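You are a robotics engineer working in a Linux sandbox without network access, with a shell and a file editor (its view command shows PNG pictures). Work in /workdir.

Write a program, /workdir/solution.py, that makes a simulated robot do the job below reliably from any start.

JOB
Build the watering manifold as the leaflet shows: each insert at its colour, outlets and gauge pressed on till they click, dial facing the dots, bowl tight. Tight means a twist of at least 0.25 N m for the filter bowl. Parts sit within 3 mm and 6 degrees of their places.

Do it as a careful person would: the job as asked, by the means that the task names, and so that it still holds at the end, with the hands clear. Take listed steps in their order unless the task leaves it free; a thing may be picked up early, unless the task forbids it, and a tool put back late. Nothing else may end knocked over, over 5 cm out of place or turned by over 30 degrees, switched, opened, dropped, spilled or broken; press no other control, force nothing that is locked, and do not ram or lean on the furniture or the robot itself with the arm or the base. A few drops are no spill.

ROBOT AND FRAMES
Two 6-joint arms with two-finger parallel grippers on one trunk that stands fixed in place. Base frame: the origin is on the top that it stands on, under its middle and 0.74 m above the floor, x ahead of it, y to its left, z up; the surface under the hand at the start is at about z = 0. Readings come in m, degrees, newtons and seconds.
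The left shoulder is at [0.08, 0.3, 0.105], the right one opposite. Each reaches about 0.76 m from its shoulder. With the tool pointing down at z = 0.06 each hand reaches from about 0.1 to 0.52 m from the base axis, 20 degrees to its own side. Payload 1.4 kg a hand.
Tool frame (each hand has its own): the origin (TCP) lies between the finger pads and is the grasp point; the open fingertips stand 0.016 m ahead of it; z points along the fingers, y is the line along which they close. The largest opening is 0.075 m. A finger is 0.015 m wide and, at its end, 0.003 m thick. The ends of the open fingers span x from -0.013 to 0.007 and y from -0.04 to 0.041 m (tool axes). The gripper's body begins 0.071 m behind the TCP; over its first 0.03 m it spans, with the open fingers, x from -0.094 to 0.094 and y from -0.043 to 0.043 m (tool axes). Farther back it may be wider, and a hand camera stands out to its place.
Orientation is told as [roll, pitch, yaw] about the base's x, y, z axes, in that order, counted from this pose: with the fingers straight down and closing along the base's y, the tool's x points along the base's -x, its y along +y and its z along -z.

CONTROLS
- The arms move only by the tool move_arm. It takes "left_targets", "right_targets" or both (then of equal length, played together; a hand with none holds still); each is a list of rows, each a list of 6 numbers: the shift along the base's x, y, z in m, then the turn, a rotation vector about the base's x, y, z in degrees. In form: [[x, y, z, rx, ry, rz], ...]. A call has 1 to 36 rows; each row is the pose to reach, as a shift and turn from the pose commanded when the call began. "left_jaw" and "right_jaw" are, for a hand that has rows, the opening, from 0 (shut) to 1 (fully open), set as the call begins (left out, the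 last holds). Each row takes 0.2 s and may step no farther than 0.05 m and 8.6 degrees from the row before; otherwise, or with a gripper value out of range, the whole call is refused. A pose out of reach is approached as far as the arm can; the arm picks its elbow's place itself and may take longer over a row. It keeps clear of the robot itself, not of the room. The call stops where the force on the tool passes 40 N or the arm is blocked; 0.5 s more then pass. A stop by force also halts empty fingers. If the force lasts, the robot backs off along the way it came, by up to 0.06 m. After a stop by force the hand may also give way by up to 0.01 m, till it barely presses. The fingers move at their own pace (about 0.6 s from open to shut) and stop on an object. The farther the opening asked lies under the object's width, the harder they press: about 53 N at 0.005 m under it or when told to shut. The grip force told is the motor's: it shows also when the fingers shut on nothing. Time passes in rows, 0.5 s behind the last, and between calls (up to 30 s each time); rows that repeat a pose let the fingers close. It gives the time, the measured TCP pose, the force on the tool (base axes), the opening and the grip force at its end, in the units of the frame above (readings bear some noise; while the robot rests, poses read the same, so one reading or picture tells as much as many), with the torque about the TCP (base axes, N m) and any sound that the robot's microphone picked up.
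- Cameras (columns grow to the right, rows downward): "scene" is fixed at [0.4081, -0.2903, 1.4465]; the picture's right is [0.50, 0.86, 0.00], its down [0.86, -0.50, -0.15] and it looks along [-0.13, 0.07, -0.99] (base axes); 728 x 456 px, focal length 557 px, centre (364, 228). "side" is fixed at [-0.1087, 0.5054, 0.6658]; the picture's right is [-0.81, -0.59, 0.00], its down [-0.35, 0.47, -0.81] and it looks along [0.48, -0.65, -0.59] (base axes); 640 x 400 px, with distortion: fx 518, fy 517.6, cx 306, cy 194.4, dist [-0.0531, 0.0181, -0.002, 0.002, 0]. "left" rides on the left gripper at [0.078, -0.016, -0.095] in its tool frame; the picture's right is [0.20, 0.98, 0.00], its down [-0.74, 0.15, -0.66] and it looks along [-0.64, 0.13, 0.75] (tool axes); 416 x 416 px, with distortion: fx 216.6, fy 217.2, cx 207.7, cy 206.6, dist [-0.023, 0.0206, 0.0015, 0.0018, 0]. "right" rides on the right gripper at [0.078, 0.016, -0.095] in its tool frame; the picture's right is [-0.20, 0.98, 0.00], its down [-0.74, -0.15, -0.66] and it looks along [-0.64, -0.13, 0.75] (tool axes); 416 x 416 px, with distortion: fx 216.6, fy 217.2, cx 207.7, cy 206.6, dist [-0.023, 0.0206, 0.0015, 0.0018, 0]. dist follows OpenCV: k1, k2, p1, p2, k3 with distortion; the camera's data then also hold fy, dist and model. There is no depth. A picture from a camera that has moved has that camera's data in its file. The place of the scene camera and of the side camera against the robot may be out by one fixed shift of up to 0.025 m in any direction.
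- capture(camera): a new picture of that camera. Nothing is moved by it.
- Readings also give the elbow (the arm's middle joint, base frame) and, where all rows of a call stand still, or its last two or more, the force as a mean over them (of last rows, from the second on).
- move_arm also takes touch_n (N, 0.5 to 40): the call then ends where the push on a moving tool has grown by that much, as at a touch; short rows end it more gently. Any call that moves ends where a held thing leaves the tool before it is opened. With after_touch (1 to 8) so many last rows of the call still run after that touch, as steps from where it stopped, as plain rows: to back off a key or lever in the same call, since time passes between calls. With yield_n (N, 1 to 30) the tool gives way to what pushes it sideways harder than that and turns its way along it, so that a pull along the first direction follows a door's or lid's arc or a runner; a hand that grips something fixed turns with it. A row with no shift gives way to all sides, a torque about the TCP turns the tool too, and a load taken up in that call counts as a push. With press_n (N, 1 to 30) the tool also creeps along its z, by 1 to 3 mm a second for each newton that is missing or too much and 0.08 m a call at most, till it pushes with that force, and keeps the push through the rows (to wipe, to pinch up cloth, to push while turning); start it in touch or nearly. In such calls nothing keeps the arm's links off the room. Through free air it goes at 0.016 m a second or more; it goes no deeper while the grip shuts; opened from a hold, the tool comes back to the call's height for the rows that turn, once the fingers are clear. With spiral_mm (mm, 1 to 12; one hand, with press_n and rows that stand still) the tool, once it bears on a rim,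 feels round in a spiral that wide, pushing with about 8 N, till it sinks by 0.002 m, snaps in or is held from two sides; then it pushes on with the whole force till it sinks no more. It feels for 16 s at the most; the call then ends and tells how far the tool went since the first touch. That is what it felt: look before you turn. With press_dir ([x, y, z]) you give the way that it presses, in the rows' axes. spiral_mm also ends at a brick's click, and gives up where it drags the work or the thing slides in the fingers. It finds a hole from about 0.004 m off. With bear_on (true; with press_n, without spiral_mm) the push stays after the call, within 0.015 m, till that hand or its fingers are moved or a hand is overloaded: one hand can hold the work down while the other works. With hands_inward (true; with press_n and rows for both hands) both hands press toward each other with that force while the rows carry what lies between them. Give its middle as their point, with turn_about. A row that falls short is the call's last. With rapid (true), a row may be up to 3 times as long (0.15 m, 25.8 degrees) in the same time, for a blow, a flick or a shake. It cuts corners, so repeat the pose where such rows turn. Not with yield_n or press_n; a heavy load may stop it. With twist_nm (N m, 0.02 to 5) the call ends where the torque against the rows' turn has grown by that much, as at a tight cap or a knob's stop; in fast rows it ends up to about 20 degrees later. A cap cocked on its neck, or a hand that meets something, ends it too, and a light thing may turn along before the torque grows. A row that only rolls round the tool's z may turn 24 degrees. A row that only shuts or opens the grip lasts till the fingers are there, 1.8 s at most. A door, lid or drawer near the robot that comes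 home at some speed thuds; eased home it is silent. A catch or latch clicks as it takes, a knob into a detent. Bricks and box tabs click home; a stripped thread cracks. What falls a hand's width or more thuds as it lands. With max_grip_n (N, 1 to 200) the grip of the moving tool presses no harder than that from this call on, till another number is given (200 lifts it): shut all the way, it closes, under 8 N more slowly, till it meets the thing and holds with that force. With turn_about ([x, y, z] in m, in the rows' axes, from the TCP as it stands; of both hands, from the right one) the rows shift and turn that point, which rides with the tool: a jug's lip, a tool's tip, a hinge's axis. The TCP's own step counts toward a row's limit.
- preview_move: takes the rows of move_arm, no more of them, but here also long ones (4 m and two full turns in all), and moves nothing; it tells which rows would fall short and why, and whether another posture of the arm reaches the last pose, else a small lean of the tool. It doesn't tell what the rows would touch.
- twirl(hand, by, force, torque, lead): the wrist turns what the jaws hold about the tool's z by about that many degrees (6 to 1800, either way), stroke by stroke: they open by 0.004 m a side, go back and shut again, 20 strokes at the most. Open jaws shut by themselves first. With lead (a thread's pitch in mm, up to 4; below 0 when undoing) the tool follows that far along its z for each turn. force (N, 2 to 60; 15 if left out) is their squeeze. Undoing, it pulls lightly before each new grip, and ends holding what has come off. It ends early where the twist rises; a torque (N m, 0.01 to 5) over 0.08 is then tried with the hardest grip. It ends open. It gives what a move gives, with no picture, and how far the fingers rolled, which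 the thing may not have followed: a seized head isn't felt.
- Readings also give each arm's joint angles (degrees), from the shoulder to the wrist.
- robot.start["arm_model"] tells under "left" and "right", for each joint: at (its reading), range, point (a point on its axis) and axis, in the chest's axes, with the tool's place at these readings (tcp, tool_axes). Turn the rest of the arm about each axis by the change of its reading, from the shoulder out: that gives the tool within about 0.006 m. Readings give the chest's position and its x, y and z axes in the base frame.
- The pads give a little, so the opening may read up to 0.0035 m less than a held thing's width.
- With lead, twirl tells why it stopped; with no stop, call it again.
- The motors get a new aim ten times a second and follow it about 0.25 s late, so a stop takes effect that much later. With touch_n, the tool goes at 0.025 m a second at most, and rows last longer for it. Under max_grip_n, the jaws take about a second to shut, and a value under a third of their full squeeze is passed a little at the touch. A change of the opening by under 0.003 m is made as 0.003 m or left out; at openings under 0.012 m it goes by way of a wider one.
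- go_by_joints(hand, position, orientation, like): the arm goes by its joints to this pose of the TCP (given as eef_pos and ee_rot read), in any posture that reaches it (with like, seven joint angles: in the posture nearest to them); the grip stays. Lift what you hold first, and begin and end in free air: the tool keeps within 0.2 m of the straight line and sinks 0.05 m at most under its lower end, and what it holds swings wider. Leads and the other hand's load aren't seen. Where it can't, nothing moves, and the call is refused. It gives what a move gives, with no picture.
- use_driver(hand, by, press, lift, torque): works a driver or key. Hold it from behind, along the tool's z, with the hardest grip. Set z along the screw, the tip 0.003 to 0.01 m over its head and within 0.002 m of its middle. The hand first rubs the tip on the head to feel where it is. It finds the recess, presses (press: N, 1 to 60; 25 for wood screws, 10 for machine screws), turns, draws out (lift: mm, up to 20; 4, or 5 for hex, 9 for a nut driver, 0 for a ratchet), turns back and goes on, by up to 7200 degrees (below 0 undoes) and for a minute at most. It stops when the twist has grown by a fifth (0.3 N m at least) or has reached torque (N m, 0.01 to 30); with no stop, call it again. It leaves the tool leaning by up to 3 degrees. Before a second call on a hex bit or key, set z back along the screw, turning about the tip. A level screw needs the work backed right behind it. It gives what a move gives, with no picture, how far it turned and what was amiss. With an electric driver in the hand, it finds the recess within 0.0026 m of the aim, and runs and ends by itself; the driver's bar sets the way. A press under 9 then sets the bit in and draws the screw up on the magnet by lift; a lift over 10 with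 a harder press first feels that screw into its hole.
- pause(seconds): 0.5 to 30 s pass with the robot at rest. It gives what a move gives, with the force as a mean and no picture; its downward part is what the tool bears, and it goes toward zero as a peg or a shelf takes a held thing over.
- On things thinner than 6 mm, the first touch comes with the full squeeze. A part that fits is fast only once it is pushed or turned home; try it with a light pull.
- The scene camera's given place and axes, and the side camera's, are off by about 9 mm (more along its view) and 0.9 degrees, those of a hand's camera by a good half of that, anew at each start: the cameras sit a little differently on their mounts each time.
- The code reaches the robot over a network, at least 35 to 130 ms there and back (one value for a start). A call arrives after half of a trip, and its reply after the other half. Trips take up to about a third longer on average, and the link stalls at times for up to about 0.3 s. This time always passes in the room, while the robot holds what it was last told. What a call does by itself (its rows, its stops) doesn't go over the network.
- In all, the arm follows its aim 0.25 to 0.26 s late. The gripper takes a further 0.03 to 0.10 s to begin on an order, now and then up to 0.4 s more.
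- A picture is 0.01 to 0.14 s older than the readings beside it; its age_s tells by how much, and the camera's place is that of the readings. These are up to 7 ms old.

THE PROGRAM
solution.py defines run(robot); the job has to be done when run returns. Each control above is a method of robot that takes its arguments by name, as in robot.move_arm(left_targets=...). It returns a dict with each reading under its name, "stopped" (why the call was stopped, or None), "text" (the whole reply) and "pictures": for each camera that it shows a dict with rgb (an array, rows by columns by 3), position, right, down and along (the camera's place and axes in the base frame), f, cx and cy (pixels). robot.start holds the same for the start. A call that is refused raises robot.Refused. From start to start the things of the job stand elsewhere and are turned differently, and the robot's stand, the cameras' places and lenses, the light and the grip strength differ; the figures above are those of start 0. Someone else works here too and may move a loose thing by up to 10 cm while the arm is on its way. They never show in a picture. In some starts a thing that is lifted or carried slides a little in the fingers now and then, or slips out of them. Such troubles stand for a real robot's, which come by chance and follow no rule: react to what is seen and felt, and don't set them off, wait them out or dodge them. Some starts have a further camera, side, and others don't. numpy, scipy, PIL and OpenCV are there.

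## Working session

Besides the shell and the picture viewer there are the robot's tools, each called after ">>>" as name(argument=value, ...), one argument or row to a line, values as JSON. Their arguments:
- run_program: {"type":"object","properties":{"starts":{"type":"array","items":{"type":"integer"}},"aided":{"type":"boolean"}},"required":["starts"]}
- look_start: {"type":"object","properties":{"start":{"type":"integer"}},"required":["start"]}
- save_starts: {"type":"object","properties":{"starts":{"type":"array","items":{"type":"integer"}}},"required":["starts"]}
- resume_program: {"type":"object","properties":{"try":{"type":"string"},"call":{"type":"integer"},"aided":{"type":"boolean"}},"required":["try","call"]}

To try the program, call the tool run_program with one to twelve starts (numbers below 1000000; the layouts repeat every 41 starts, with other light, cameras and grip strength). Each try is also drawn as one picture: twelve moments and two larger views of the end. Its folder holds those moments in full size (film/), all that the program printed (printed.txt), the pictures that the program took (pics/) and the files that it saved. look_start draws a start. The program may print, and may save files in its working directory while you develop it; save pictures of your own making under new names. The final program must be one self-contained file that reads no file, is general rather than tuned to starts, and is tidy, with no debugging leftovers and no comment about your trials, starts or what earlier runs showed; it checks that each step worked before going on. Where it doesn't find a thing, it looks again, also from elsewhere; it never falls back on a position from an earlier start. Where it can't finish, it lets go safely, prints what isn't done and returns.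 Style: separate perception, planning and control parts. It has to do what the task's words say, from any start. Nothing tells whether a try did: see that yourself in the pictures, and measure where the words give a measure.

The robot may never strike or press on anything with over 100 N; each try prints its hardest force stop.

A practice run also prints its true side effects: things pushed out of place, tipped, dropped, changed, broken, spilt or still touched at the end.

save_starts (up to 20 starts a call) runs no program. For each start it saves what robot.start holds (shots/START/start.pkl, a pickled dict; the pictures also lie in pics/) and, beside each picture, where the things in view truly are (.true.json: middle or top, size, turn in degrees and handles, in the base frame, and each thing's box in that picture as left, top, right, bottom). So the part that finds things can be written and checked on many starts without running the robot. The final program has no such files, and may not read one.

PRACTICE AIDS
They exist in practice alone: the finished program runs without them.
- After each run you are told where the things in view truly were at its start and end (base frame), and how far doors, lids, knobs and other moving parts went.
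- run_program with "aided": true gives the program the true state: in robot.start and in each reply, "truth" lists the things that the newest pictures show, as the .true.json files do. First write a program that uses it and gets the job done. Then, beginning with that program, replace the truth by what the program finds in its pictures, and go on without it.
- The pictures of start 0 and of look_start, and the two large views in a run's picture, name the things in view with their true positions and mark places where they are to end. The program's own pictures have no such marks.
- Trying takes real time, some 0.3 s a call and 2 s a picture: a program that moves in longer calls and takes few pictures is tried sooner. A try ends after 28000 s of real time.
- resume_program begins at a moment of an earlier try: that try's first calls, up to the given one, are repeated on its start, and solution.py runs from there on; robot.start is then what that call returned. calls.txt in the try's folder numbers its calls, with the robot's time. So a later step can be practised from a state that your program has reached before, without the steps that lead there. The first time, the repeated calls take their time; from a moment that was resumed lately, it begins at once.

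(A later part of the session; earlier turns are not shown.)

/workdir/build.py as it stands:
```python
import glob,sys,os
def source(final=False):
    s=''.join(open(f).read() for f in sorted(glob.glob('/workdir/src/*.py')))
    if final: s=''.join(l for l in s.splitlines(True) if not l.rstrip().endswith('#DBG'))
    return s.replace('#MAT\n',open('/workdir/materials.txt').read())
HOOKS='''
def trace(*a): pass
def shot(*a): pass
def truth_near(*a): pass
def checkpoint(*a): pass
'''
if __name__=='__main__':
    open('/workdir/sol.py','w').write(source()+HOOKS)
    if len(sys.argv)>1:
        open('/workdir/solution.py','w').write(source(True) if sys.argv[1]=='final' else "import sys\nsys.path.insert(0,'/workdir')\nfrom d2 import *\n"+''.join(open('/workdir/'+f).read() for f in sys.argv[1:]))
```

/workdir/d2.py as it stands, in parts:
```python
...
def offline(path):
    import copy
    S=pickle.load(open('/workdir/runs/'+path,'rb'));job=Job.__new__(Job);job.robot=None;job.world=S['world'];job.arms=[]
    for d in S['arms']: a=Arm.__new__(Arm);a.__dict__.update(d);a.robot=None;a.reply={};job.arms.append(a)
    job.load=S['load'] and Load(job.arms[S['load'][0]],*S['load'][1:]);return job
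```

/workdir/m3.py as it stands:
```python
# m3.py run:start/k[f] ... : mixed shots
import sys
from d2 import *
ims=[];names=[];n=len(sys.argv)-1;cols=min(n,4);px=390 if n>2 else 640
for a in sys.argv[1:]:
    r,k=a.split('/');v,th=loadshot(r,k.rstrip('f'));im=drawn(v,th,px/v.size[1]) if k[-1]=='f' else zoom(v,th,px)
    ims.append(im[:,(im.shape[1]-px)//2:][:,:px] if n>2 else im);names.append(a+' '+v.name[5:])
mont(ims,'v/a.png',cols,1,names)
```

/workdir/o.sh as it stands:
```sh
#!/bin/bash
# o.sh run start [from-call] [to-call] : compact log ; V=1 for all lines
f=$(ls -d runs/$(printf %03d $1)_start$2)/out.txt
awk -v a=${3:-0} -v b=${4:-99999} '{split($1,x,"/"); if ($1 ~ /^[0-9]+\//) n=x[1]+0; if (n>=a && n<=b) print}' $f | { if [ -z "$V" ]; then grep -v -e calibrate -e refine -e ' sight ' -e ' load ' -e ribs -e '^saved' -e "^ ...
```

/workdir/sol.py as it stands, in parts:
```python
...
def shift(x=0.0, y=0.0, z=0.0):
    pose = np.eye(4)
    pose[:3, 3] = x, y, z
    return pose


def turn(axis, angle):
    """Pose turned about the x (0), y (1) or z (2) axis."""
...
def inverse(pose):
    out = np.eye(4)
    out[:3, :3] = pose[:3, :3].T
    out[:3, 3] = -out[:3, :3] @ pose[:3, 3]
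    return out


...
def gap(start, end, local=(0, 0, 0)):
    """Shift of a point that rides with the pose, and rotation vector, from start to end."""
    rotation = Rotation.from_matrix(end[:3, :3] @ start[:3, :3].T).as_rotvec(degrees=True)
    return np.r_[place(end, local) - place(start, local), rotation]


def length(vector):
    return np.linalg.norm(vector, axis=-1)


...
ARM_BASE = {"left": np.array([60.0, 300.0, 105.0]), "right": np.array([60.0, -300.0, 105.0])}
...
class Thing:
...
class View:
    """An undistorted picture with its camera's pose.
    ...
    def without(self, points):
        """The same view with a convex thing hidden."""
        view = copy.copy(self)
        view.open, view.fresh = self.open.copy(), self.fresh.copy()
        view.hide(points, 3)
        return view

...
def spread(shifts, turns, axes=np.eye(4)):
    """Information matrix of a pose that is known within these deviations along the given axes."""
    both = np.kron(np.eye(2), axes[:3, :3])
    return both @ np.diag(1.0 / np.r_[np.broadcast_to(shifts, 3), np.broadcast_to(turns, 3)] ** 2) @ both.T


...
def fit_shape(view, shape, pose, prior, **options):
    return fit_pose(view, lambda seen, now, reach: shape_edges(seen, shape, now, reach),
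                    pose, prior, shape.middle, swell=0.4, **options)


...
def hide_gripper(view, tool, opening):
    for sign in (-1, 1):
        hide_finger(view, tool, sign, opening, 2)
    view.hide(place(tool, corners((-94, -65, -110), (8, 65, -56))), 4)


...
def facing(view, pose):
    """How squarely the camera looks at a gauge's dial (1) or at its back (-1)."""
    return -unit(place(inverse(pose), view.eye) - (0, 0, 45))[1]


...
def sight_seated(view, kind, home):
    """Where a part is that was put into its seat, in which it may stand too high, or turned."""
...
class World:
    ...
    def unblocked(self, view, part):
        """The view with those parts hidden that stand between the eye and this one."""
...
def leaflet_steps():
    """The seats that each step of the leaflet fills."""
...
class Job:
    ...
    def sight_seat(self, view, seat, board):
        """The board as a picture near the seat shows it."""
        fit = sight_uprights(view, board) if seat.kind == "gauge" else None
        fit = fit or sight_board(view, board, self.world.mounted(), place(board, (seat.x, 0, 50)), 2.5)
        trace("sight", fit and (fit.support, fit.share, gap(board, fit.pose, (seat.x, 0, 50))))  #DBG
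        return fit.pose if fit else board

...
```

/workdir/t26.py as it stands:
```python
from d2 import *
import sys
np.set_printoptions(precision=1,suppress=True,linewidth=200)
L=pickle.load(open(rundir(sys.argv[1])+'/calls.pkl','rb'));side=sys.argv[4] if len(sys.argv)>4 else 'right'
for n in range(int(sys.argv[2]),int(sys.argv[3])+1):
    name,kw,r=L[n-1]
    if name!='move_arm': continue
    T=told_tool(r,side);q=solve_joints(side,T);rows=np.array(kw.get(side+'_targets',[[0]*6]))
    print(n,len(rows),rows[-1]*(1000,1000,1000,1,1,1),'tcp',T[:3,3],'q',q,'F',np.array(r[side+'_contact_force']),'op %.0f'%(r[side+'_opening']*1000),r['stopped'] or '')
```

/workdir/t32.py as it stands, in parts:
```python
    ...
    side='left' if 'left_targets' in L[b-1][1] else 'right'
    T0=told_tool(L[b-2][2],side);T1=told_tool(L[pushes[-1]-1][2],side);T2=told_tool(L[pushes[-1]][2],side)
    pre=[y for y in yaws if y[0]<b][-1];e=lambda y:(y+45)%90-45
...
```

```bash
cd /workdir; sed -i 's/T0=told_tool(L\[b-2\]\[2\],side)/T0=told_tool([r for a,k,r in L[:b-1] if "right_eef_pos" in r][-1],side)/' t32.py; ./py t32.py '03[1-5]_*' | sed 's/np.float64//g' | cut -c1-220
```

```text
031_start11 end 0 pre -1 0 push rot [-1.   0.8  0.5] after 0.6 n 4 J [ 68. -24. -77.] pitch 156.0  ver [((0.3), '0.674')]
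031_start12 end -1 pre -1 -1 push rot [-0.4  0.6  0.1] after 0.1 n 3 J [ 67. -26. -80.] pitch 154.0 turnin ver [((-1.2), '0.722')]
031_start15 end -2 pre -1 -2 push rot [-0.7  0.8 -0.1] after 0.1 n 3 J [ 68. -25. -76.] pitch 155.0 turnin ver [((-1.6), '0.737')]
031_start17 end 2 pre -1 1 push rot [-0.5  0.8  0.2] after 0.2 n 4 J [ 73. -26. -79.] pitch 154.0 turnin ver [((1.1), '0.781')]
031_start18 end -1 pre -1 -1 push rot [-0.2  0.8  0.3] after 0.1 n 3 J [ 63. -23. -81.] pitch 156.0 turnin ver [((-1.1), '0.619')]
031_start20 end 0 pre -1 0 push rot [-0.2 -0.  -0.4] after -0.4 n 4 J [67. -0. 13.] pitch 175.0  ver [((0.4), '0.767')]
031_start24 end 1 pre -1 1 push rot [-0.9  0.6  0.3] after 0.4 n 3 J [ 61. -23. -61.] pitch 156.0 turnin ver [((0.9), '0.752')]
031_start4 end 2 pre -1 1 push rot [-0.6  0.3  0.5] after 0.6 n 3 J [ 59. -22. -61.] pitch 155.0 turnin ver [((1.2), '0.689')]
031_start6 end 1 pre -1 1 push rot [-0.6  0.4  0.1] after 0.4 n 3 J [ 58. -21. -63.] pitch 156.0 turnin ver [((1.3), '0.596')]
032_start10 end 0 pre -1 0 push rot [-1.3  1.   0.2] after 0.1 n 4 J [ 60. -20. -61.] pitch 158.0 turnin ver [((-0.2), '0.583')]
032_start15 end 1 pre -1 1 push rot [-1.1  0.7  1.1] after 1.1 n 5 J [ 71. -27. -79.] pitch 153.0 turnin ver [((1.3), '0.746')]
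032_start27 end 0 pre -1 0 push rot [-0.1  0.4  0.2] after 0.1 n 3 J [ 64. -25. -81.] pitch 154.0 turnin ver [((-0.5), '0.609')]
032_start28 end 0 pre -1 0 push rot [-1.3  0.7  0.5] after 0.5 n 4 J [ 61. -25. -63.] pitch 153.0 turnin ver [((-0.6), '0.756')]
032_start29 end 1 pre -1 1 push rot [-0.7  0.4 -0.1] after -0.2 n 3 J [ 73.  -2. 105.] pitch 177.0 turnin ver [((0.3), '0.682')]
032_start33 end 0 pre -1 0 push rot [-1.   0.2  0.2] after 0.2 n 3 J [ 60. -24. -63.] pitch 154.0 turnin ver [((-0.5), '0.724')]
032_start34 end 0 pre -1 0 push rot [-1.1  0.6  0.3] after 0.3 n 4 J [ 58. -21. -56.] pitch 155.0 turnin ver [((-0.5), '0.691')]
032_start35 end 0 pre -1 0 push rot [-0.8  0.4  0.6] after 0.5 n 3 J [ 60. -20. -62.] pitch 157.0 turnin ver [((-0.1), '0.488')]
032_start38 end 0 pre -1 0 push rot [-0.8  0.5  0.2] after 0.3 n 3 J [ 60. -24. -65.] pitch 154.0 turnin ver [((-0.4), '0.652')]
032_start6 end 0 pre -1 0 push rot [-0.6  0.4  0. ] after 0.1 n 3 J [ 57. -21. -62.] pitch 155.0 turnin ver [((-0.0), '0.583')]
032_start9 end 1 pre -1 1 push rot [-0.4  0.6  0.1] after 0.3 n 3 J [ 68. -27. -79.] pitch 153.0 turnin ver [((106.6), '0.145'), ((70.6), '0.191'), ((0.1), '0.756')]
033_start103 end -1 pre -1 -1 push rot [-0.5  0.5  0.1] after -0.2 n 3 J [ 57. -22. -63.] pitch 155.0 turnin ver [((-2.4), '0.691')]
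033_start136 end 1 pre -1 1 push rot [-1.3  1.   0.7] after -0.0 n 3 J [ 8. 39. 34.] pitch 121.0  ver [((0.9), '0.755')]
033_start147 end -1 pre -1 -1 push rot [-1.6  0.8  0.4] after 0.5 n 4 J [ 60. -22. -59.] pitch 155.0 turnin ver [((-2.6), '0.698')]
033_start158 end 0 pre -1 0 push rot [-1.   1.   0.3] after 0.1 n 4 J [ 58. -18. -61.] pitch 158.0 turnin ver [((-0.6), '0.643')]
033_start169 end 1 pre -1 1 push rot [-1.   0.8 -0.1] after -0.2 n 4 J [ 69.  -2. 116.] pitch 177.0 turnin ver [((0.6), '0.704')]
033_start180 end -1 pre -1 -1 push rot [-0.9  0.5  0.3] after 0.5 n 3 J [ 65. -22. -76.] pitch 157.0 turnin ver [((-1.5), '0.732')]
033_start191 end 0 pre -1 0 push rot [-0.7  1.   0.5] after 0.4 n 4 J [ 64. -24. -80.] pitch 155.0 turnin ver [((0.0), '0.825')]
033_start202 end -1 pre -1 -1 push rot [-0.7  0.5 -0.1] after -0.3 n 3 J [ 60. -24. -65.] pitch 154.0 turnin ver [((-0.7), '0.626')]
033_start21 end 0 pre -1 -1 push rot [-1.   1.3  0.6] after 0.5 n 4 J [ 57. -22. -63.] pitch 155.0 turnin ver [((-0.6), '0.694')]
033_start213 end 1 pre -1 1 push rot [-0.4  0.7 -0.1] after -0.1 n 4 J [66.  0. 98.] pitch 175.0  ver [((0.3), '0.615')]
034_start246 end 0 pre -1 0 push rot [-1.9  0.9 -0.1] after -0.4 n 3 J [14. 31. 34.] pitch 129.0  ver [((0.4), '0.718')]
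034_start247 end 1 pre -1 1 push rot [-0.6  0.6 -0. ] after -0.0 n 3 J [66.  0. 95.] pitch 177.0 turnin ver [((0.5), '0.798')]
034_start248 end -1 pre -1 -1 push rot [-0.8  0.4  0.3] after 0.1 n 3 J [ 69. -24. -80.] pitch 156.0 turnin ver [((-1.1), '0.659')]
034_start249 end -1 pre -1 -1 push rot [-1.4  0.9 -0.8] after -0.9 n 4 J [ 56. -23. -61.] pitch 153.0 turnin ver [((-1.5), '0.633')]
034_start251 end 0 pre -1 0 push rot [-0.2  0.8  0.9] after 0.5 n 4 J [47. 12. 34.] pitch 154.0 turnin ver [((1.4), '0.731')]
034_start253 end 0 pre -1 0 push rot [-1.  1.  0.] after -0.1 n 4 J [ 55. -19. -54.] pitch 155.0 turnin ver [((-1.3), '0.699')]
034_start271 end 0 pre -1 0 push rot [-0.4  0.6  0.1] after -0.0 n 3 J [ 63. -24. -78.] pitch 155.0 turnin ver [((-0.7), '0.556')]
034_start272 end 0 pre -1 0 push rot [-0.2  0.5  0.2] after 0.2 n 3 J [ 61. -20. -62.] pitch 157.0  ver [((-0.5), '0.654')]
034_start282 end -1 pre -1 -1 push rot [-0.7  0.9  0.2] after 0.2 n 4 J [ 64. -24. -78.] pitch 155.0 turnin ver [((-1.9), '0.589')]
034_start286 end 0 pre -1 0 push rot [-1.1  1.   0.4] after 0.1 n 4 J [ 58. -22. -60.] pitch 155.0 turnin ver [((-4.7), '0.493'), ((0.5), '0.752')]
035_start295 end 0 pre -1 0 push rot [-0.3  0.4 -0.2] after -0.1 n 3 J [66. -0. 98.] pitch 175.0  ver [((-0.4), '0.725')]
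035_start300 end -1 pre -1 0 push rot [-1.2  1.8  0.4] after -0.5 n 4 J [15. 36. 35.] pitch 126.0  ver [((-0.9), '0.691')]
035_start301 end 7 pre -1 2 push rot [ 0.  -0.5  5.9] after 5.8 n 3 J [69.  8. 64.] pitch 171.0 turnin ver [((3.0), '0.605')]
035_start303 end 0 pre -1 0 push rot [-0.5  0.6  0.4] after 0.4 n 4 J [ 66. -22. -78.] pitch 157.0 turnin ver [((-0.1), '0.721')]
035_start306 end 0 pre -1 0 push rot [-0.7  0.5 -0.2] after -0.1 n 3 J [ 66. -23. -77.] pitch 156.0  ver [((-0.2), '0.702')]
035_start309 end -1 pre -1 0 push rot [-0.4  0.6 -0. ] after -0.1 n 4 J [ 66. -24. -80.] pitch 156.0 turnin ver [((-0.8), '0.698')]
035_start310 end 0 pre -1 0 push rot [-1.   0.8  0.7] after 0.1 n 3 J [11. 38. 35.] pitch 123.0  ver [((-0.1), '0.708')]
035_start318 end -1 pre -1 -1 push rot [-0.9  0.2 -0. ] after -0.2 n 3 J [ 58. -20. -60.] pitch 157.0 turnin ver [((-2.6), '0.744')]
035_start319 end -1 pre -1 -1 push rot [-1.5  1.5 -0.2] after -0.2 n 4 J [ 59. -20. -62.] pitch 157.0 turnin ver [((-1.3), '0.628')]
035_start324 end -1 pre -1 -1 push rot [-0.7  0.3  0.1] after 0.1 n 3 J [ 59. -24. -61.] pitch 154.0 turnin ver [((-2.1), '0.636')]
035_start326 end 0 pre -1 0 push rot [-1.1  1.3  0.3] after 0.1 n 4 J [ 57. -19. -60.] pitch 158.0 turnin ver [((-0.7), '0.591')]
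```

```bash
cd /workdir; V=1 ./o.sh 35 301 1275 1315 | cut -c1-220; ./py t26.py 35:301 1286 1308 | cut -c1-200
```

```text
1276/1857s lowered [-0.1 0.1 4.] [0.4 1.8 6.7]
1279/1859s load [1.6 -0.3 -1.7 -1.3 -1.8 -0.5] 42.5 0.665 42.5
1279/1859s sight (134 0.65 [-0.2 0 0 -0.1 0.1 -0.2])
1279/1859s fastened [-0.2 -1 3.8]
1281/1862s fetch [231.6 37.4 78.3] 0 2.91 ((r -12 0)) [8.4 0 54.] 33
1287/1875s pregrasp [1.5 -0.3 0.6 0.1 0 -2.5] 60 0.652
1287/1875s agreement (0.5335366 0.97245145)
1295/1883s reached [0 0.] [-1.5 -4 -4 -0.2 0.4 3.] [0 0.5 0.3]
1296/1884s gripped 19.1
1298/1886s load [1 -0.2 -1.5 0 -0.5 0.2] 57.8 0.765 19.1
1298/1886s sight None
1298/1886s turn in 16.6 [0.4 -0.6 3.2] [-0.2 0.6 -0.3]
1301/1888s load [0.6 -0.1 -1.3 -0.3 -0.1 0.1] 40.9 0.87 19.1
1301/1888s sight None
1301/1888s turn in -1.5 [0.7 -0.3 2.3] [0.9 2 2.5]
1303/1891s push 5 [0.5 -0.1 0.8] 1.09 [1.2 1.5 12.2]
1304/1892s push 10 [0.4 -0.1 -0.3] 1.28 [1 0 18.3]
 # 1305 move_arm {'heard': 'snap'}
1305/1893s push 16 [0.2 -1 -2.9] 1.11 [0.7 -0.6 22.9]
1314/1904s sight (110 0.917 [-0.7 0.5 -0.4 -0.2 0.2 0.1])
1314/1904s dial 0.825 0.04996211
1314/1904s verify gauge [0.4 -2.9 2 -4.3 -0.7 3.] 78 0.605 ((gauge [220 42 79.] 0 7))
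1314/1904s agreement (2.537719 0.98812747)
saved gauge 1314
The manifold is built.
END 1316 1911.7 222.825857544
1288 2 [ 3.1  1.9 -4.   0.3 -0.5 -2.9] tcp [217.4  30.2 105.2] q [61.7 23.  80.3 77.6  8.6 82.1] F [-1.4 -1.1 -0.9] op 33 
1289 1 [ 2.7 -1.7  2.1  0.8 -0.2  1. ] tcp [219.2  31.  107.3] q [61.4 22.5 80.6 76.9  8.5 81.4] F [-0.7 -0.4  0. ] op 33 
1290 1 [ 0.7 -0.5  1.5  0.3 -0.2  0.1] tcp [220.4  31.2 108.7] q [61.3 22.2 80.6 76.7  8.5 81.2] F [0.7 2.4 0.7] op 33 
1291 1 [-0.8  0.6  1.6  0.2 -0.2  0.1] tcp [220.2  30.9 110.3] q [61.3 22.  80.6 76.7  8.5 81. ] F [0.7 2.9 1.3] op 33 
1292 2 [ -2.3   0.4 -24.8  -2.2   0.5  -2. ] tcp [219.4  31.   95. ] q [61.7 22.7 83.  74.7  9.1 82.9] F [-0.8 -1.3 -0.2] op 33 
1293 1 [ 1.6  2.5 10.6  1.9 -0.7  1.2] tcp [219.8  31.8  94.9] q [61.7 22.4 83.4 74.   9.1 82.5] F [1.4 3.5 0.8] op 33 
1294 1 [-0.4 -1.6  0.  -0.1  0.1  0.2] tcp [219.3  31.   96.8] q [61.7 22.  83.5 74.   9.  82.1] F [-0.8 -0.8 -0.6] op 33 
1295 1 [ 0.6  0.6 -2.8 -0.2  0.1  0.2] tcp [220.1  31.4  96.8] q [61.6 22.  83.6 73.8  9.1 82. ] F [0.  0.5 0.3] op 33 
1296 1 [0. 0. 0. 0. 0. 0.] tcp [221.4  34.4  97.1] q [61.6 22.  83.5 73.1  8.9 81.9] F [0.9 0.4 0.9] op 19 
1299 4 [-4.  -3.2 -5.8  0.3  0.7 18.7] tcp [220.   34.1  96.2] q [61.8 21.3 84.8 68.9  7.7 63.9] F [1.5 3.4 3.6] op 19 
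1302 1 [ 1.9  0.1 -1.4 -0.4 -0.6 -0.9] tcp [220.   34.3  96. ] q [61.8 21.3 84.8 68.8  7.8 63.9] F [0.9 0.1 3.8] op 19 
1303 3 [ -6.9  -6.8 -23.9  -3.1   2.4   3.1] tcp [219.4  34.2  94.7] q [61.9 21.1 85.3 68.   7.4 61.4] F [ 1.2  1.5 12.2] op 19 
1304 3 [ -3.7  -6.1 -12.6  -2.1   1.2   2.6] tcp [218.9  34.1  93.5] q [62.1 20.8 86.  67.   7.5 59.2] F [ 1.   0.  18.3] op 19 
1305 3 [ -4.9  -7.9 -14.2  -2.6   1.2   2.6] tcp [218.5  33.4  90.9] q [62.3 20.9 86.4 66.6  7.7 58.3] F [ 0.7 -0.6 22.9] op 19 
1306 3 [11.  20.5 38.7  8.1 -3.8  0.6] tcp [219.5  35.1  94. ] q [62.1 20.7 86.1 66.5  7.4 58.3] F [ 1.5  2.7 10.5] op 19 
1307 1 [0. 0. 0. 0. 0. 0.] tcp [217.2  29.8  85. ] q [62.2 20.9 87.8 65.7  7.4 56.3] F [ 0.1 -0.5  0.4] op 33 
1308 4 [-0.  -3.1 21.4 -0.4  0.3  1.8] tcp [215.8  28.2  96.5] q [62.2 21.2 84.9 68.9  7.  54.1] F [-0.4 -0.7 -1.7] op 33 
```

```bash
cd /workdir; grep -n "^def \|^class " src/c_perception.py; sed -n '/^def sight_seated/,/^def [a-z_]*(/p' src/c_perception.py | head -70
```

```text
15:def evidence_tables():
32:def told_camera(picture):
40:def sample(image, pixels, border=None):
48:def fill_hull(image, pixels, value):
53:class View:
136:def visible_pieces(shape, pose, eye):
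147:def match(view, shape, poses, reach, cell, ranked=True):
183:def agreement(view, shape, pose):
196:def stands_out(view, shape, pose):
203:def draw(view, shape, pose):
214:class Edges:
226:def scan_lines(view, points, normals, reach):
231:def strongest(points, normals, steps, strength, reach, gate=1.0, due=1.0):
242:def marked_edges(view, points, tangents, outward, contrast, reach):
255:def leaving(view, material, lines):
263:def shape_edges(view, shape, pose, reach):
299:def spread(shifts, turns, axes=np.eye(4)):
306:class Fit:
313:def fit_pose(view, find_edges, pose, prior, pivot, reaches=(3, 2.5, 2, 2), expected=None, swell=1e-3):
343:def fit_shape(view, shape, pose, prior, **options):
350:def board_marks():
385:def board_edges(view, pose, reach, mounted=()):
415:def hide_finger(view, tool, sign, opening, margin):
420:def hide_gripper(view, tool, opening):
426:def view_of_load(view, tool, opening):
434:def finger_marks(opening):
448:def find_camera_mount(pictures, nominal, opening):
470:def find_board(view):
479:def sight_board(view, board, mounted, pivot, doubt):
494:def sight_uprights(view, board):
504:class Calibration:
565:def hide_arm(view, side, joints, margin):
579:def hide_grey(view, blocks):
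589:def hide_robot(view, postures, margin):
596:def within_work_area(board, points):
602:def hide_surroundings(view, board):
610:def find_large(view, kind, board):
622:def outline(view, points, margin):
630:def grown(mask):
634:def explain_leaflet(view, leaflet, margin):
643:def explain(view, thing, margin):
668:def blobs(view, kind, area, count):
682:def stances(kind):
699:def tops_under(point, things, margin):
711:def sockets(kind, things):
722:def rests_on_wood(view, point):
728:class Sighting:
733:def sight_thing(view, kind, point, things):
767:def sight_again(view, thing):
773:def is_there(view, thing):
778:def best_reading(view, things, known, close):
788:def find_things(view, wanted, known, area, close):
827:def is_propped(thing):
833:def oddness(thing):
841:def ribs_uppermost(view, pose):
855:def facing(view, pose):
860:def dial_as_seen(view, pose):
872:def fit_propped(view, shape, pose, floor):
882:def fit_resting(view, shape, pose, props):
894:def refine(view, thing, known):
910:def refit(view, shape, pose, prior, starts, poor=0.7, good=0.0):
925:def sight_load(view, shape, tool, hold, in_doubt):
932:def sight_placed(view, part):
939:def bears_out(view, part, fit):
945:def cross_check(view, thing):
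957:def sight_seated(view, kind, home):
966:class World:
def sight_seated(view, kind, home):
    """Where a part is that was put into its seat, in which it may stand too high, or turned."""
    starts = [np.r_[0, 0, z, 0, 0, yaw] for z in (0, -4, 4, 8, 12) for yaw in range(0, 180 if kind == "gauge" else 1, 22)]
    fit = refit(view, Thing(kind, home, kind in PEGS).shape, home, spread((0.5, 0.5, 6), (2, 2, 30)), starts)
    if kind == "gauge" and abs(facing(view, fit.pose)) > 0.4:
        fit.pose = dial_as_seen(view, fit.pose)
    return fit


class World:
    """What is known to be on the bench. A part that is in a hand is not in it."""

    def __init__(self, board):
        self.things = [Thing("board", board)]
        self.overviews = []
        self.phantoms = []          # what an overview seemed to show, but close pictures didn't

    @property
    def board(self):
        return self.things[0].pose

    def loose(self, kind):
        return [thing for thing in self.things if thing.kind == kind and not thing.mounted]

    def mounted(self):
        """The points of each mounted part, in the board's frame."""
        return [place(inverse(self.board), thing.points) for thing in self.things if thing.mounted]

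    def solids(self, without=None):
        return [solid for thing in self.things if thing is not without for solid in thing.solids]

    def unblocked(self, view, part):
        """The view with those parts hidden that stand between the eye and this one."""
        sights = np.linspace(part.points[::8], view.eye, 40).reshape(-1, 3)
        for thing in self.things:
            beside = thing.kind in PARTS and length((thing.middle - part.middle)[:2]) > 20
            if beside and Room(thing.solids).gaps(sights).min() < 0:
                view = view.without(thing.points)
        return view

    def forget(self, thing):
        self.things = [other for other in self.things if other is not thing]

    def doubt(self, thing):
        """Forgets a thing that close pictures didn't show, and keeps the overview from finding it again."""
        self.forget(thing)
        if thing.grain > SHARP:
            self.phantoms.append(thing)

    def move(self, pose):
        for thing in self.things + self.overviews:
            thing.pose = pose @ thing.pose

    def survey(self, view):
        """Takes in a picture of the whole bench."""
        explain(view, self.things[0], 1)
        for kind in LARGE:
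            thing = find_large(view, kind, self.board)
            if thing is not None:
                self.things = [other for other in self.things if other.kind != kind] + [thing]
                explain(view, thing, 8)
        for thing in self.phantoms:
            explain(view, thing, 3)
        self.observe(view, place(self.board, (50, 50, 0)), 620, close=False)
        for kind in TELLTALES:
            for surplus in self.loose(kind)[:-max(self.missing(kind), 1)]:
                self.forget(surplus)
        self.overviews = [*self.overviews[-3:], view]

    def seen_bare(self, points):
```

```bash
cd /workdir; sed -n 296,348p src/c_perception.py; sed -n 476,502p src/c_perception.py; sed -n 853,965p src/c_perception.py
```

```text
    return Edges(*(np.concatenate([getattr(e, name) for e in found]) for name in Edges.__annotations__))


def spread(shifts, turns, axes=np.eye(4)):
    """Information matrix of a pose that is known within these deviations along the given axes."""
    both = np.kron(np.eye(2), axes[:3, :3])
    return both @ np.diag(1.0 / np.r_[np.broadcast_to(shifts, 3), np.broadcast_to(turns, 3)] ** 2) @ both.T


@dataclass
class Fit:
    pose: np.ndarray
    support: float
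    share: float
    information: np.ndarray


def fit_pose(view, find_edges, pose, prior, pivot, reaches=(3, 2.5, 2, 2), expected=None, swell=1e-3):
    """Robust least squares on the edges that find_edges(view, pose, reach) gives.

    The prior is the information about the expected pose, at the pivot (in the thing's frame).
    All edges may seem swollen alike, by about swell pixels, so that size tells little of distance.
    The support is the number of edge points that lie on the model at the end; share is their share.
    """
    expected = pose if expected is None else expected
    known = np.pad(prior, (0, 1))
    known[6, 6] = swell ** -2
    for reach in reaches:
        about = place(pose, pivot)
        edges = find_edges(view, pose, reach)
        local = (edges.points - view.eye) @ view.pose[:3, :3]
        scaled = edges.normals * view.focal / local[:, 2:]
        push = np.c_[scaled, -(scaled * local[:, :2]).sum(1) / local[:, 2]] @ view.pose[:3, :3].T
        rows = np.c_[push, np.cross(edges.points - about, push) * RAD, np.ones(len(push))]
        step, pull = np.zeros(7), np.r_[prior @ gap(pose, expected, pivot), 0]
        for width in (reach / 2, reach / 3, reach / 4, reach / 4):
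            robust = edges.weights / (1 + ((edges.offsets - rows @ step) / width) ** 2) / EDGE_NOISE ** 2
            information = rows.T @ (rows * robust[:, None])
            step = np.linalg.solve(information + known, rows.T @ (robust * edges.offsets) + pull)
        pose = nudged(pose, step[:6], about)
    support = edges.dues @ ((np.abs(edges.offsets - rows @ step) < 0.8) & (edges.weights > 0.1))
    return Fit(pose, support, support / max(edges.dues.sum(), 1), information[:6, :6])


EDGE_NOISE = 0.8


def fit_shape(view, shape, pose, prior, **options):
    return fit_pose(view, lambda seen, now, reach: shape_edges(seen, shape, now, reach),
                    pose, prior, shape.middle, swell=0.4, **options)


# ----- The board as the landmark for all cameras. -----
    return fit_pose(view, board_edges, pose[0][1], spread((30, 30, 20), (0.7, 0.7, 10)), about, (3, 2, 1.5, 1.5))


def sight_board(view, board, mounted, pivot, doubt):
    """The board as a hand camera shows it, if it is within doubt mm of its expected pose; else None."""
    local = place(inverse(board), pivot)
    prior = spread(doubt, doubt / 6 + 0.5)
    starts = [board]
    if doubt > 8:
        poses = [nudged(board, (0, 0, z, 0, 0, yaw), pivot) for z in (-10, 0, 10) for yaw in range(-10, 11, 2)]
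        starts += [pose for _, pose in match(view, BOARD, poses, doubt, 3)[:4]]
    reaches = (9, 7, 5, 4, 3, 2, 2) if doubt > 8 else (5, 3, 2, 2)
    edges = functools.partial(board_edges, mounted=mounted)
    fit = max((fit_pose(view, edges, start, prior, local, reaches) for start in starts),
              key=lambda candidate: candidate.support)
    return fit if fit.support > (60 if doubt > 8 else 25) and fit.share > 0.55 else None


def sight_uprights(view, board):
    """The board as the gauge's port and the mounted bowl show it, which they do from the side too; else None."""
    shape = Shape().drum("brass", 10.8, BODY_TOP, 56.65, 0.5, x=GAUGE_X)
    shape.pieces += [replace(piece, points=piece.points + (HEAD_X, 0, BOWL_HOME), level=piece.level + BOWL_HOME)
                     for piece in SHAPES["bowl"].pieces]
    fit = fit_pose(view, lambda seen, now, reach: shape_edges(seen, shape, now, reach), board,
                   spread(2.5, 0.5), (GAUGE_X, 0, GAUGE_PORT_TOP), (4, 3, 2, 2), swell=0.4)
    return fit if fit.support > 100 and fit.share > 0.6 else None



def facing(view, pose):
    """How squarely the camera looks at a gauge's dial (1) or at its back (-1)."""
    return -unit(place(inverse(pose), view.eye) - (0, 0, 45))[1]


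def dial_as_seen(view, pose):
    """A gauge's pose, turned about if the face that shows is printed but was taken for the back, or the reverse."""
    side = np.sign(facing(view, pose))
    across, up = np.meshgrid(*[np.arange(-20, 20.1, 0.8)] * 2)
    pixels = view.project(place(pose, np.dstack(np.broadcast_arrays(across, -10 * side, 45 + up))))
    brightness = cv2.GaussianBlur(np.log(sample(view.rgb, pixels).mean(2) + 10), (0, 0), 1)
    inner = (np.hypot(across, up) < 13) & (sample(view.open, pixels, 0) > 0.99)
    printing = np.r_[np.abs(brightness - cv2.GaussianBlur(brightness, (0, 0), 2))[inner], 0].mean()
    trace("   dial", facing(view, pose), printing)  #DBG
    return pose if (printing > 0.015) == (side > 0) else pose @ turn(2, 180)


def fit_propped(view, shape, pose, floor):
    """Fits a thing that may be tipped in any way, with its lowest point at the floor's height."""
    sight = place(pose, shape.middle) - view.eye
    for reach in (5, 4, 3, 2, 2, 2):
        rise = floor - place(pose, shape.points)[:, 2].min()
        fit = fit_shape(view, shape, shift(*sight * rise / sight[2]) @ pose, PROPPED, reaches=(reach,))
        pose = fit.pose
    return fit


def fit_resting(view, shape, pose, props):
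    """Fits a thing as it rests by itself or, if that is plainly better, as it leans on one of the props."""
    level = fit_shape(view, shape, pose, RESTING, reaches=(4, 3, 2, 2))
    if not 0.25 < level.share < 0.8 or props.gaps(place(level.pose, shape.points)).min() > 5:
        return level
    floor, middle = place(pose, shape.points)[:, 2].min(), place(level.pose, shape.middle)
    tips = [np.zeros(3), *(20 * sign * np.cross(UP, level.pose[:3, 2]) for sign in (1, -1) if level.share < 0.62)]
    propped = max((fit_propped(view, shape, nudged(level.pose, np.r_[0, 0, 0, tip], middle), floor) for tip in tips),
                  key=lambda fit: fit.share)
    return propped if propped.share > level.share + 0.12 and propped.share > 0.55 else level


def refine(view, thing, known):
    """Fits a thing to the edges of a close picture. False if they don't bear it out."""
    fit = fit_shape(view, thing.shape, thing.pose, RESTING, reaches=(4, 3, 2))
    if thing.kind == "bowl":
        fit.pose = ribs_uppermost(view, fit.pose)
    if thing.kind == "gauge" and abs(facing(view, fit.pose)) > 0.4:
        fit.pose = dial_as_seen(view, fit.pose)
    if thing.kind in PARTS:
        props = Room([solid for other in known if length(other.middle - thing.middle) > 15 or other.kind != thing.kind
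                      for solid in other.solids])
        fit = fit_resting(view, thing.shape, fit.pose, props)
    trace("   refine", thing.kind, thing.middle, "lean", lean(thing.pose).round(), lean(fit.pose).round(), thing.sunk, fit.support, fit.share)  #DBG
    thing.pose, thing.share = fit.pose, fit.share
    return fit.share > 0.4 and fit.support > 12


def refit(view, shape, pose, prior, starts, poor=0.7, good=0.0):
    """Fits a thing that is expected at the pose. If the fit's share is poor, it tries the steps from there.

    Even then the thing stays where it was expected in all that the picture doesn't tell.
    """
    fit = fit_shape(view, shape, pose, prior, reaches=(5, 3, 2, 2))
    if fit.share < poor:
        others = [fit_shape(view, shape, nudged(pose, step, place(pose, shape.middle)), prior, reaches=(5, 3, 2))
                  for step in starts]
        other = max(others, key=lambda candidate: candidate.support)
        other = fit_shape(view, shape, other.pose, prior / 9, reaches=(2, 2, 2), expected=pose)
        fit = other if other.support > 1.2 * fit.support + 4 and other.share > good else fit
    return fit


def sight_load(view, shape, tool, hold, in_doubt):
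    """Where a part is between the fingers, in which it may have slid or tipped."""
    steps = itertools.product((-5, 0, 5), (-4, 0, 4, 8), (-14, 0, 14))
    starts = [np.r_[tool[:3, :3] @ (x, 0, z), tool[:3, 1] * tip] for x, z, tip in steps]
    return refit(view, shape, tool @ hold, spread((1.2, 0.4, 1.2), (1, 2, 1), tool), starts, 0.8 if in_doubt else 0.5, 0.55)


def sight_placed(view, part):
    """Where a part is that was last seen resting near its pose."""
    starts = [np.r_[x, y, 0, 0, 0, 0] for x in (-5, 0, 5) for y in (-5, 0, 5)]
    tipping = 3 if is_propped(part) else 0.7
    return refit(view, part.shape, part.pose, spread((3, 3, 1.2), (tipping, tipping, 4)), starts)


def bears_out(view, part, fit):
    """Whether both the edges and the colours show the part where it was fitted."""
    trace("   agreement", agreement(view, part.shape, fit.pose))  #DBG
    return fit.share > 0.3 and fit.support > 15 and agreement(view, part.shape, fit.pose)[0] > -0.3


def cross_check(view, thing):
    """Gives a thing that one of its readings which a picture from another side bears out best."""
    def merit(reading):
        fit = sight_placed(view, reading)
        apart = length(gap(reading.pose, fit.pose, reading.shape.middle)[:3])
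        trace("   cross", reading.middle, lean(reading.pose).round(), reading.sunk, reading.share, fit.share, apart)  #DBG
        return reading.share + fit.share - apart / 12 - oddness(reading)

    best = max(thing.rivals, key=merit)
    thing.pose, thing.sunk = best.pose, best.sunk


def sight_seated(view, kind, home):
    """Where a part is that was put into its seat, in which it may stand too high, or turned."""
    starts = [np.r_[0, 0, z, 0, 0, yaw] for z in (0, -4, 4, 8, 12) for yaw in range(0, 180 if kind == "gauge" else 1, 22)]
    fit = refit(view, Thing(kind, home, kind in PEGS).shape, home, spread((0.5, 0.5, 6), (2, 2, 30)), starts)
    if kind == "gauge" and abs(facing(view, fit.pose)) > 0.4:
        fit.pose = dial_as_seen(view, fit.pose)
    return fit
```

```bash
cd /workdir; ls runs/035_start301/*.jpg | tail -3; ./py m3.py 35:301/170 35:301/170f
```

```text
runs/035_start301/p167_load.jpg
runs/035_start301/p168_load.jpg
runs/035_start301/p169_verify.jpgTraceback (most recent call last):
  File "/workdir/m3.py", line 6, in <module>
    r,k=a.split('/');v,th=loadshot(r,k.rstrip('f'));im=drawn(v,th,px/v.size[1]) if k[-1]=='f' else zoom(v,th,px)
                          ~~~~~~~~^^^^^^^^^^^^^^^^^
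  File "/workdir/d2.py", line 48, in loadshot
    f=glob.glob(rundir(r)+'/p%03d_*.pkl'%int(k))[0];p,pose,things,tr,n=pickle.load(open(f,'rb'));v=View(p,pose);v.name=f.split('/')[-1][:-4];v.n=n;v.truth=tr;return v,things
      ~~~~~~~~~~~~~~~~~~~~~~~~~~~~~~~~~~~~~~~~~~^^^
IndexError: list index out of range
```

```bash
cd /workdir; python3 build.py >/dev/null; cat > /tmp/a.py <<'E'
from d2 import *
import sol
sol.trace=lambda*a:None
seat=leaflet_steps()[5][0];R=[]
for d in sorted(glob.glob('runs/03[3-5]_*')):
    fs=sorted(glob.glob(d+'/p*_verify.pkl'))[-3:]
    for f in fs:
        p,pose,things,tr,n=pickle.load(open(f,'rb'))
        if things[0].kind!='gauge': continue
        t=[t for t in tr if 'gauge' in t['name']]
        if not t or abs(t[0]['centre'][2]-.079)>.002: continue
        job=offline(d[5:]+'/state_filter_bowl.pkl');w=job.world
        v=View(p,pose);side='right' if length(pose[:3,3]-ARM_BASE['right'])<length(pose[:3,3]-ARM_BASE['left'])+200 else 'left'
        tool=pose@inverse(job.arms[side=='left'].calibration.mount);hide_gripper(v,tool,33)
        part=Thing('gauge',seat.pose(w.board),True)
        board=job.sight_seat(v.without(part.points),seat,w.board);v=w.unblocked(v,part);home=seat.pose(board)
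        fit=sight_seated(v,'gauge',home);a=gap(home,fit.pose)
        out=[]
        for pr in(spread((1,1,6),(.5,.5,30)),spread((.5,.5,6),(.3,.3,30))):
            f2=fit_shape(v,part.shape,home@shift(z=a[2])@turn(2,a[5]),pr,reaches=(4,3,2,2),expected=home);out+=[gap(home,f2.pose)[5],f2.share]
        e=(t[0]['yaw']+45)%90-45;R.append([a[5]-e,out[0]-e,out[2]-e])
        print(d[5:],'true',e,'old',a[5].round(1),round(fit.share,2),'new',np.round(out,2),'facing',facing(v,home).round(2))
print(np.abs(R).mean(0),np.abs(R).max(0))
E
./py /tmp/a.py
```

```text
033_start103 true -1.0 old -2.4 0.69 new [-1.64  0.67 -1.58  0.69] facing 0.75
033_start136 true 1.0 old 0.9 0.75 new [0.91 0.73 0.92 0.74] facing 0.67
033_start147 true -1.0 old -2.4 0.68 new [-1.72  0.69 -1.6   0.71] facing 0.75
033_start158 true 0.0 old -0.5 0.64 new [-0.64  0.63 -0.53  0.63] facing 0.75
033_start169 true 1.0 old 0.7 0.7 new [0.62 0.69 0.67 0.69] facing 0.82
033_start180 true -1.0 old -1.5 0.74 new [-1.44  0.73 -1.42  0.74] facing 0.74
033_start191 true 0.0 old 0.1 0.82 new [ 0.09  0.83 -0.04  0.81] facing 0.75
033_start202 true -1.0 old -0.7 0.63 new [-0.82  0.63 -0.78  0.63] facing 0.74
033_start21 true 0.0 old -0.6 0.69 new [-0.06  0.7  -0.07  0.71] facing 0.74
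033_start213 true 1.0 old 0.3 0.61 new [0.99 0.63 1.07 0.63] facing 0.74
034_start246 true 0.0 old 0.4 0.76 new [0.43 0.76 0.45 0.76] facing 0.64
034_start247 true 1.0 old 0.5 0.8 new [0.48 0.8  0.5  0.8 ] facing 0.73
034_start248 true -1.0 old -1.1 0.66 new [-1.1   0.65 -1.07  0.65] facing 0.75
034_start249 true -1.0 old -1.5 0.63 new [-1.43  0.69 -1.48  0.68] facing 0.75
034_start251 true 0.0 old 1.4 0.73 new [1.49 0.74 1.52 0.75] facing 0.6
034_start253 true 0.0 old -1.3 0.7 new [-0.88  0.73 -0.91  0.72] facing 0.75
034_start271 true 0.0 old -0.7 0.56 new [-0.41  0.57 -0.31  0.58] facing 0.75
034_start272 true 0.0 old -0.5 0.65 new [-0.37  0.68 -0.37  0.68] facing 0.74
034_start282 true -1.0 old -2.0 0.59 new [-1.74  0.59 -1.8   0.59] facing 0.74
034_start286 true 0.0 old -4.7 0.49 new [-0.51  0.52 -0.33  0.53] facing 0.75
034_start286 true 0.0 old 0.4 0.75 new [0.38 0.75 0.42 0.73] facing 0.6
035_start295 true 0.0 old -0.4 0.73 new [-0.04  0.65  0.2   0.65] facing 0.74
035_start300 true -1.0 old -0.9 0.69 new [-0.78  0.69 -0.7   0.69] facing 0.66
035_start301 true 7.0 old 6.3 0.76 new [6.98 0.67 7.07 0.7 ] facing 0.77
035_start303 true 0.0 old -0.1 0.72 new [-0.3   0.71 -0.21  0.72] facing 0.74
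035_start306 true 0.0 old -0.2 0.7 new [-0.22  0.72 -0.14  0.72] facing 0.75
035_start309 true -1.0 old -0.8 0.7 new [-0.52  0.7  -0.52  0.7 ] facing 0.75
035_start310 true 0.0 old -0.1 0.72 new [0.19 0.64 0.47 0.66] facing 0.66
035_start318 true -1.0 old -2.6 0.74 new [-1.28  0.66 -1.36  0.68] facing 0.74
035_start319 true -1.0 old -1.3 0.63 new [-0.64  0.62 -0.57  0.61] facing 0.75
035_start324 true -1.0 old -2.1 0.62 new [-1.33  0.61 -1.21  0.62] facing 0.75
035_start326 true 0.0 old -0.7 0.59 new [-0.38  0.61 -0.31  0.6 ] facing 0.75
[0.72 0.39 0.38] [4.73 1.49 1.52]
```

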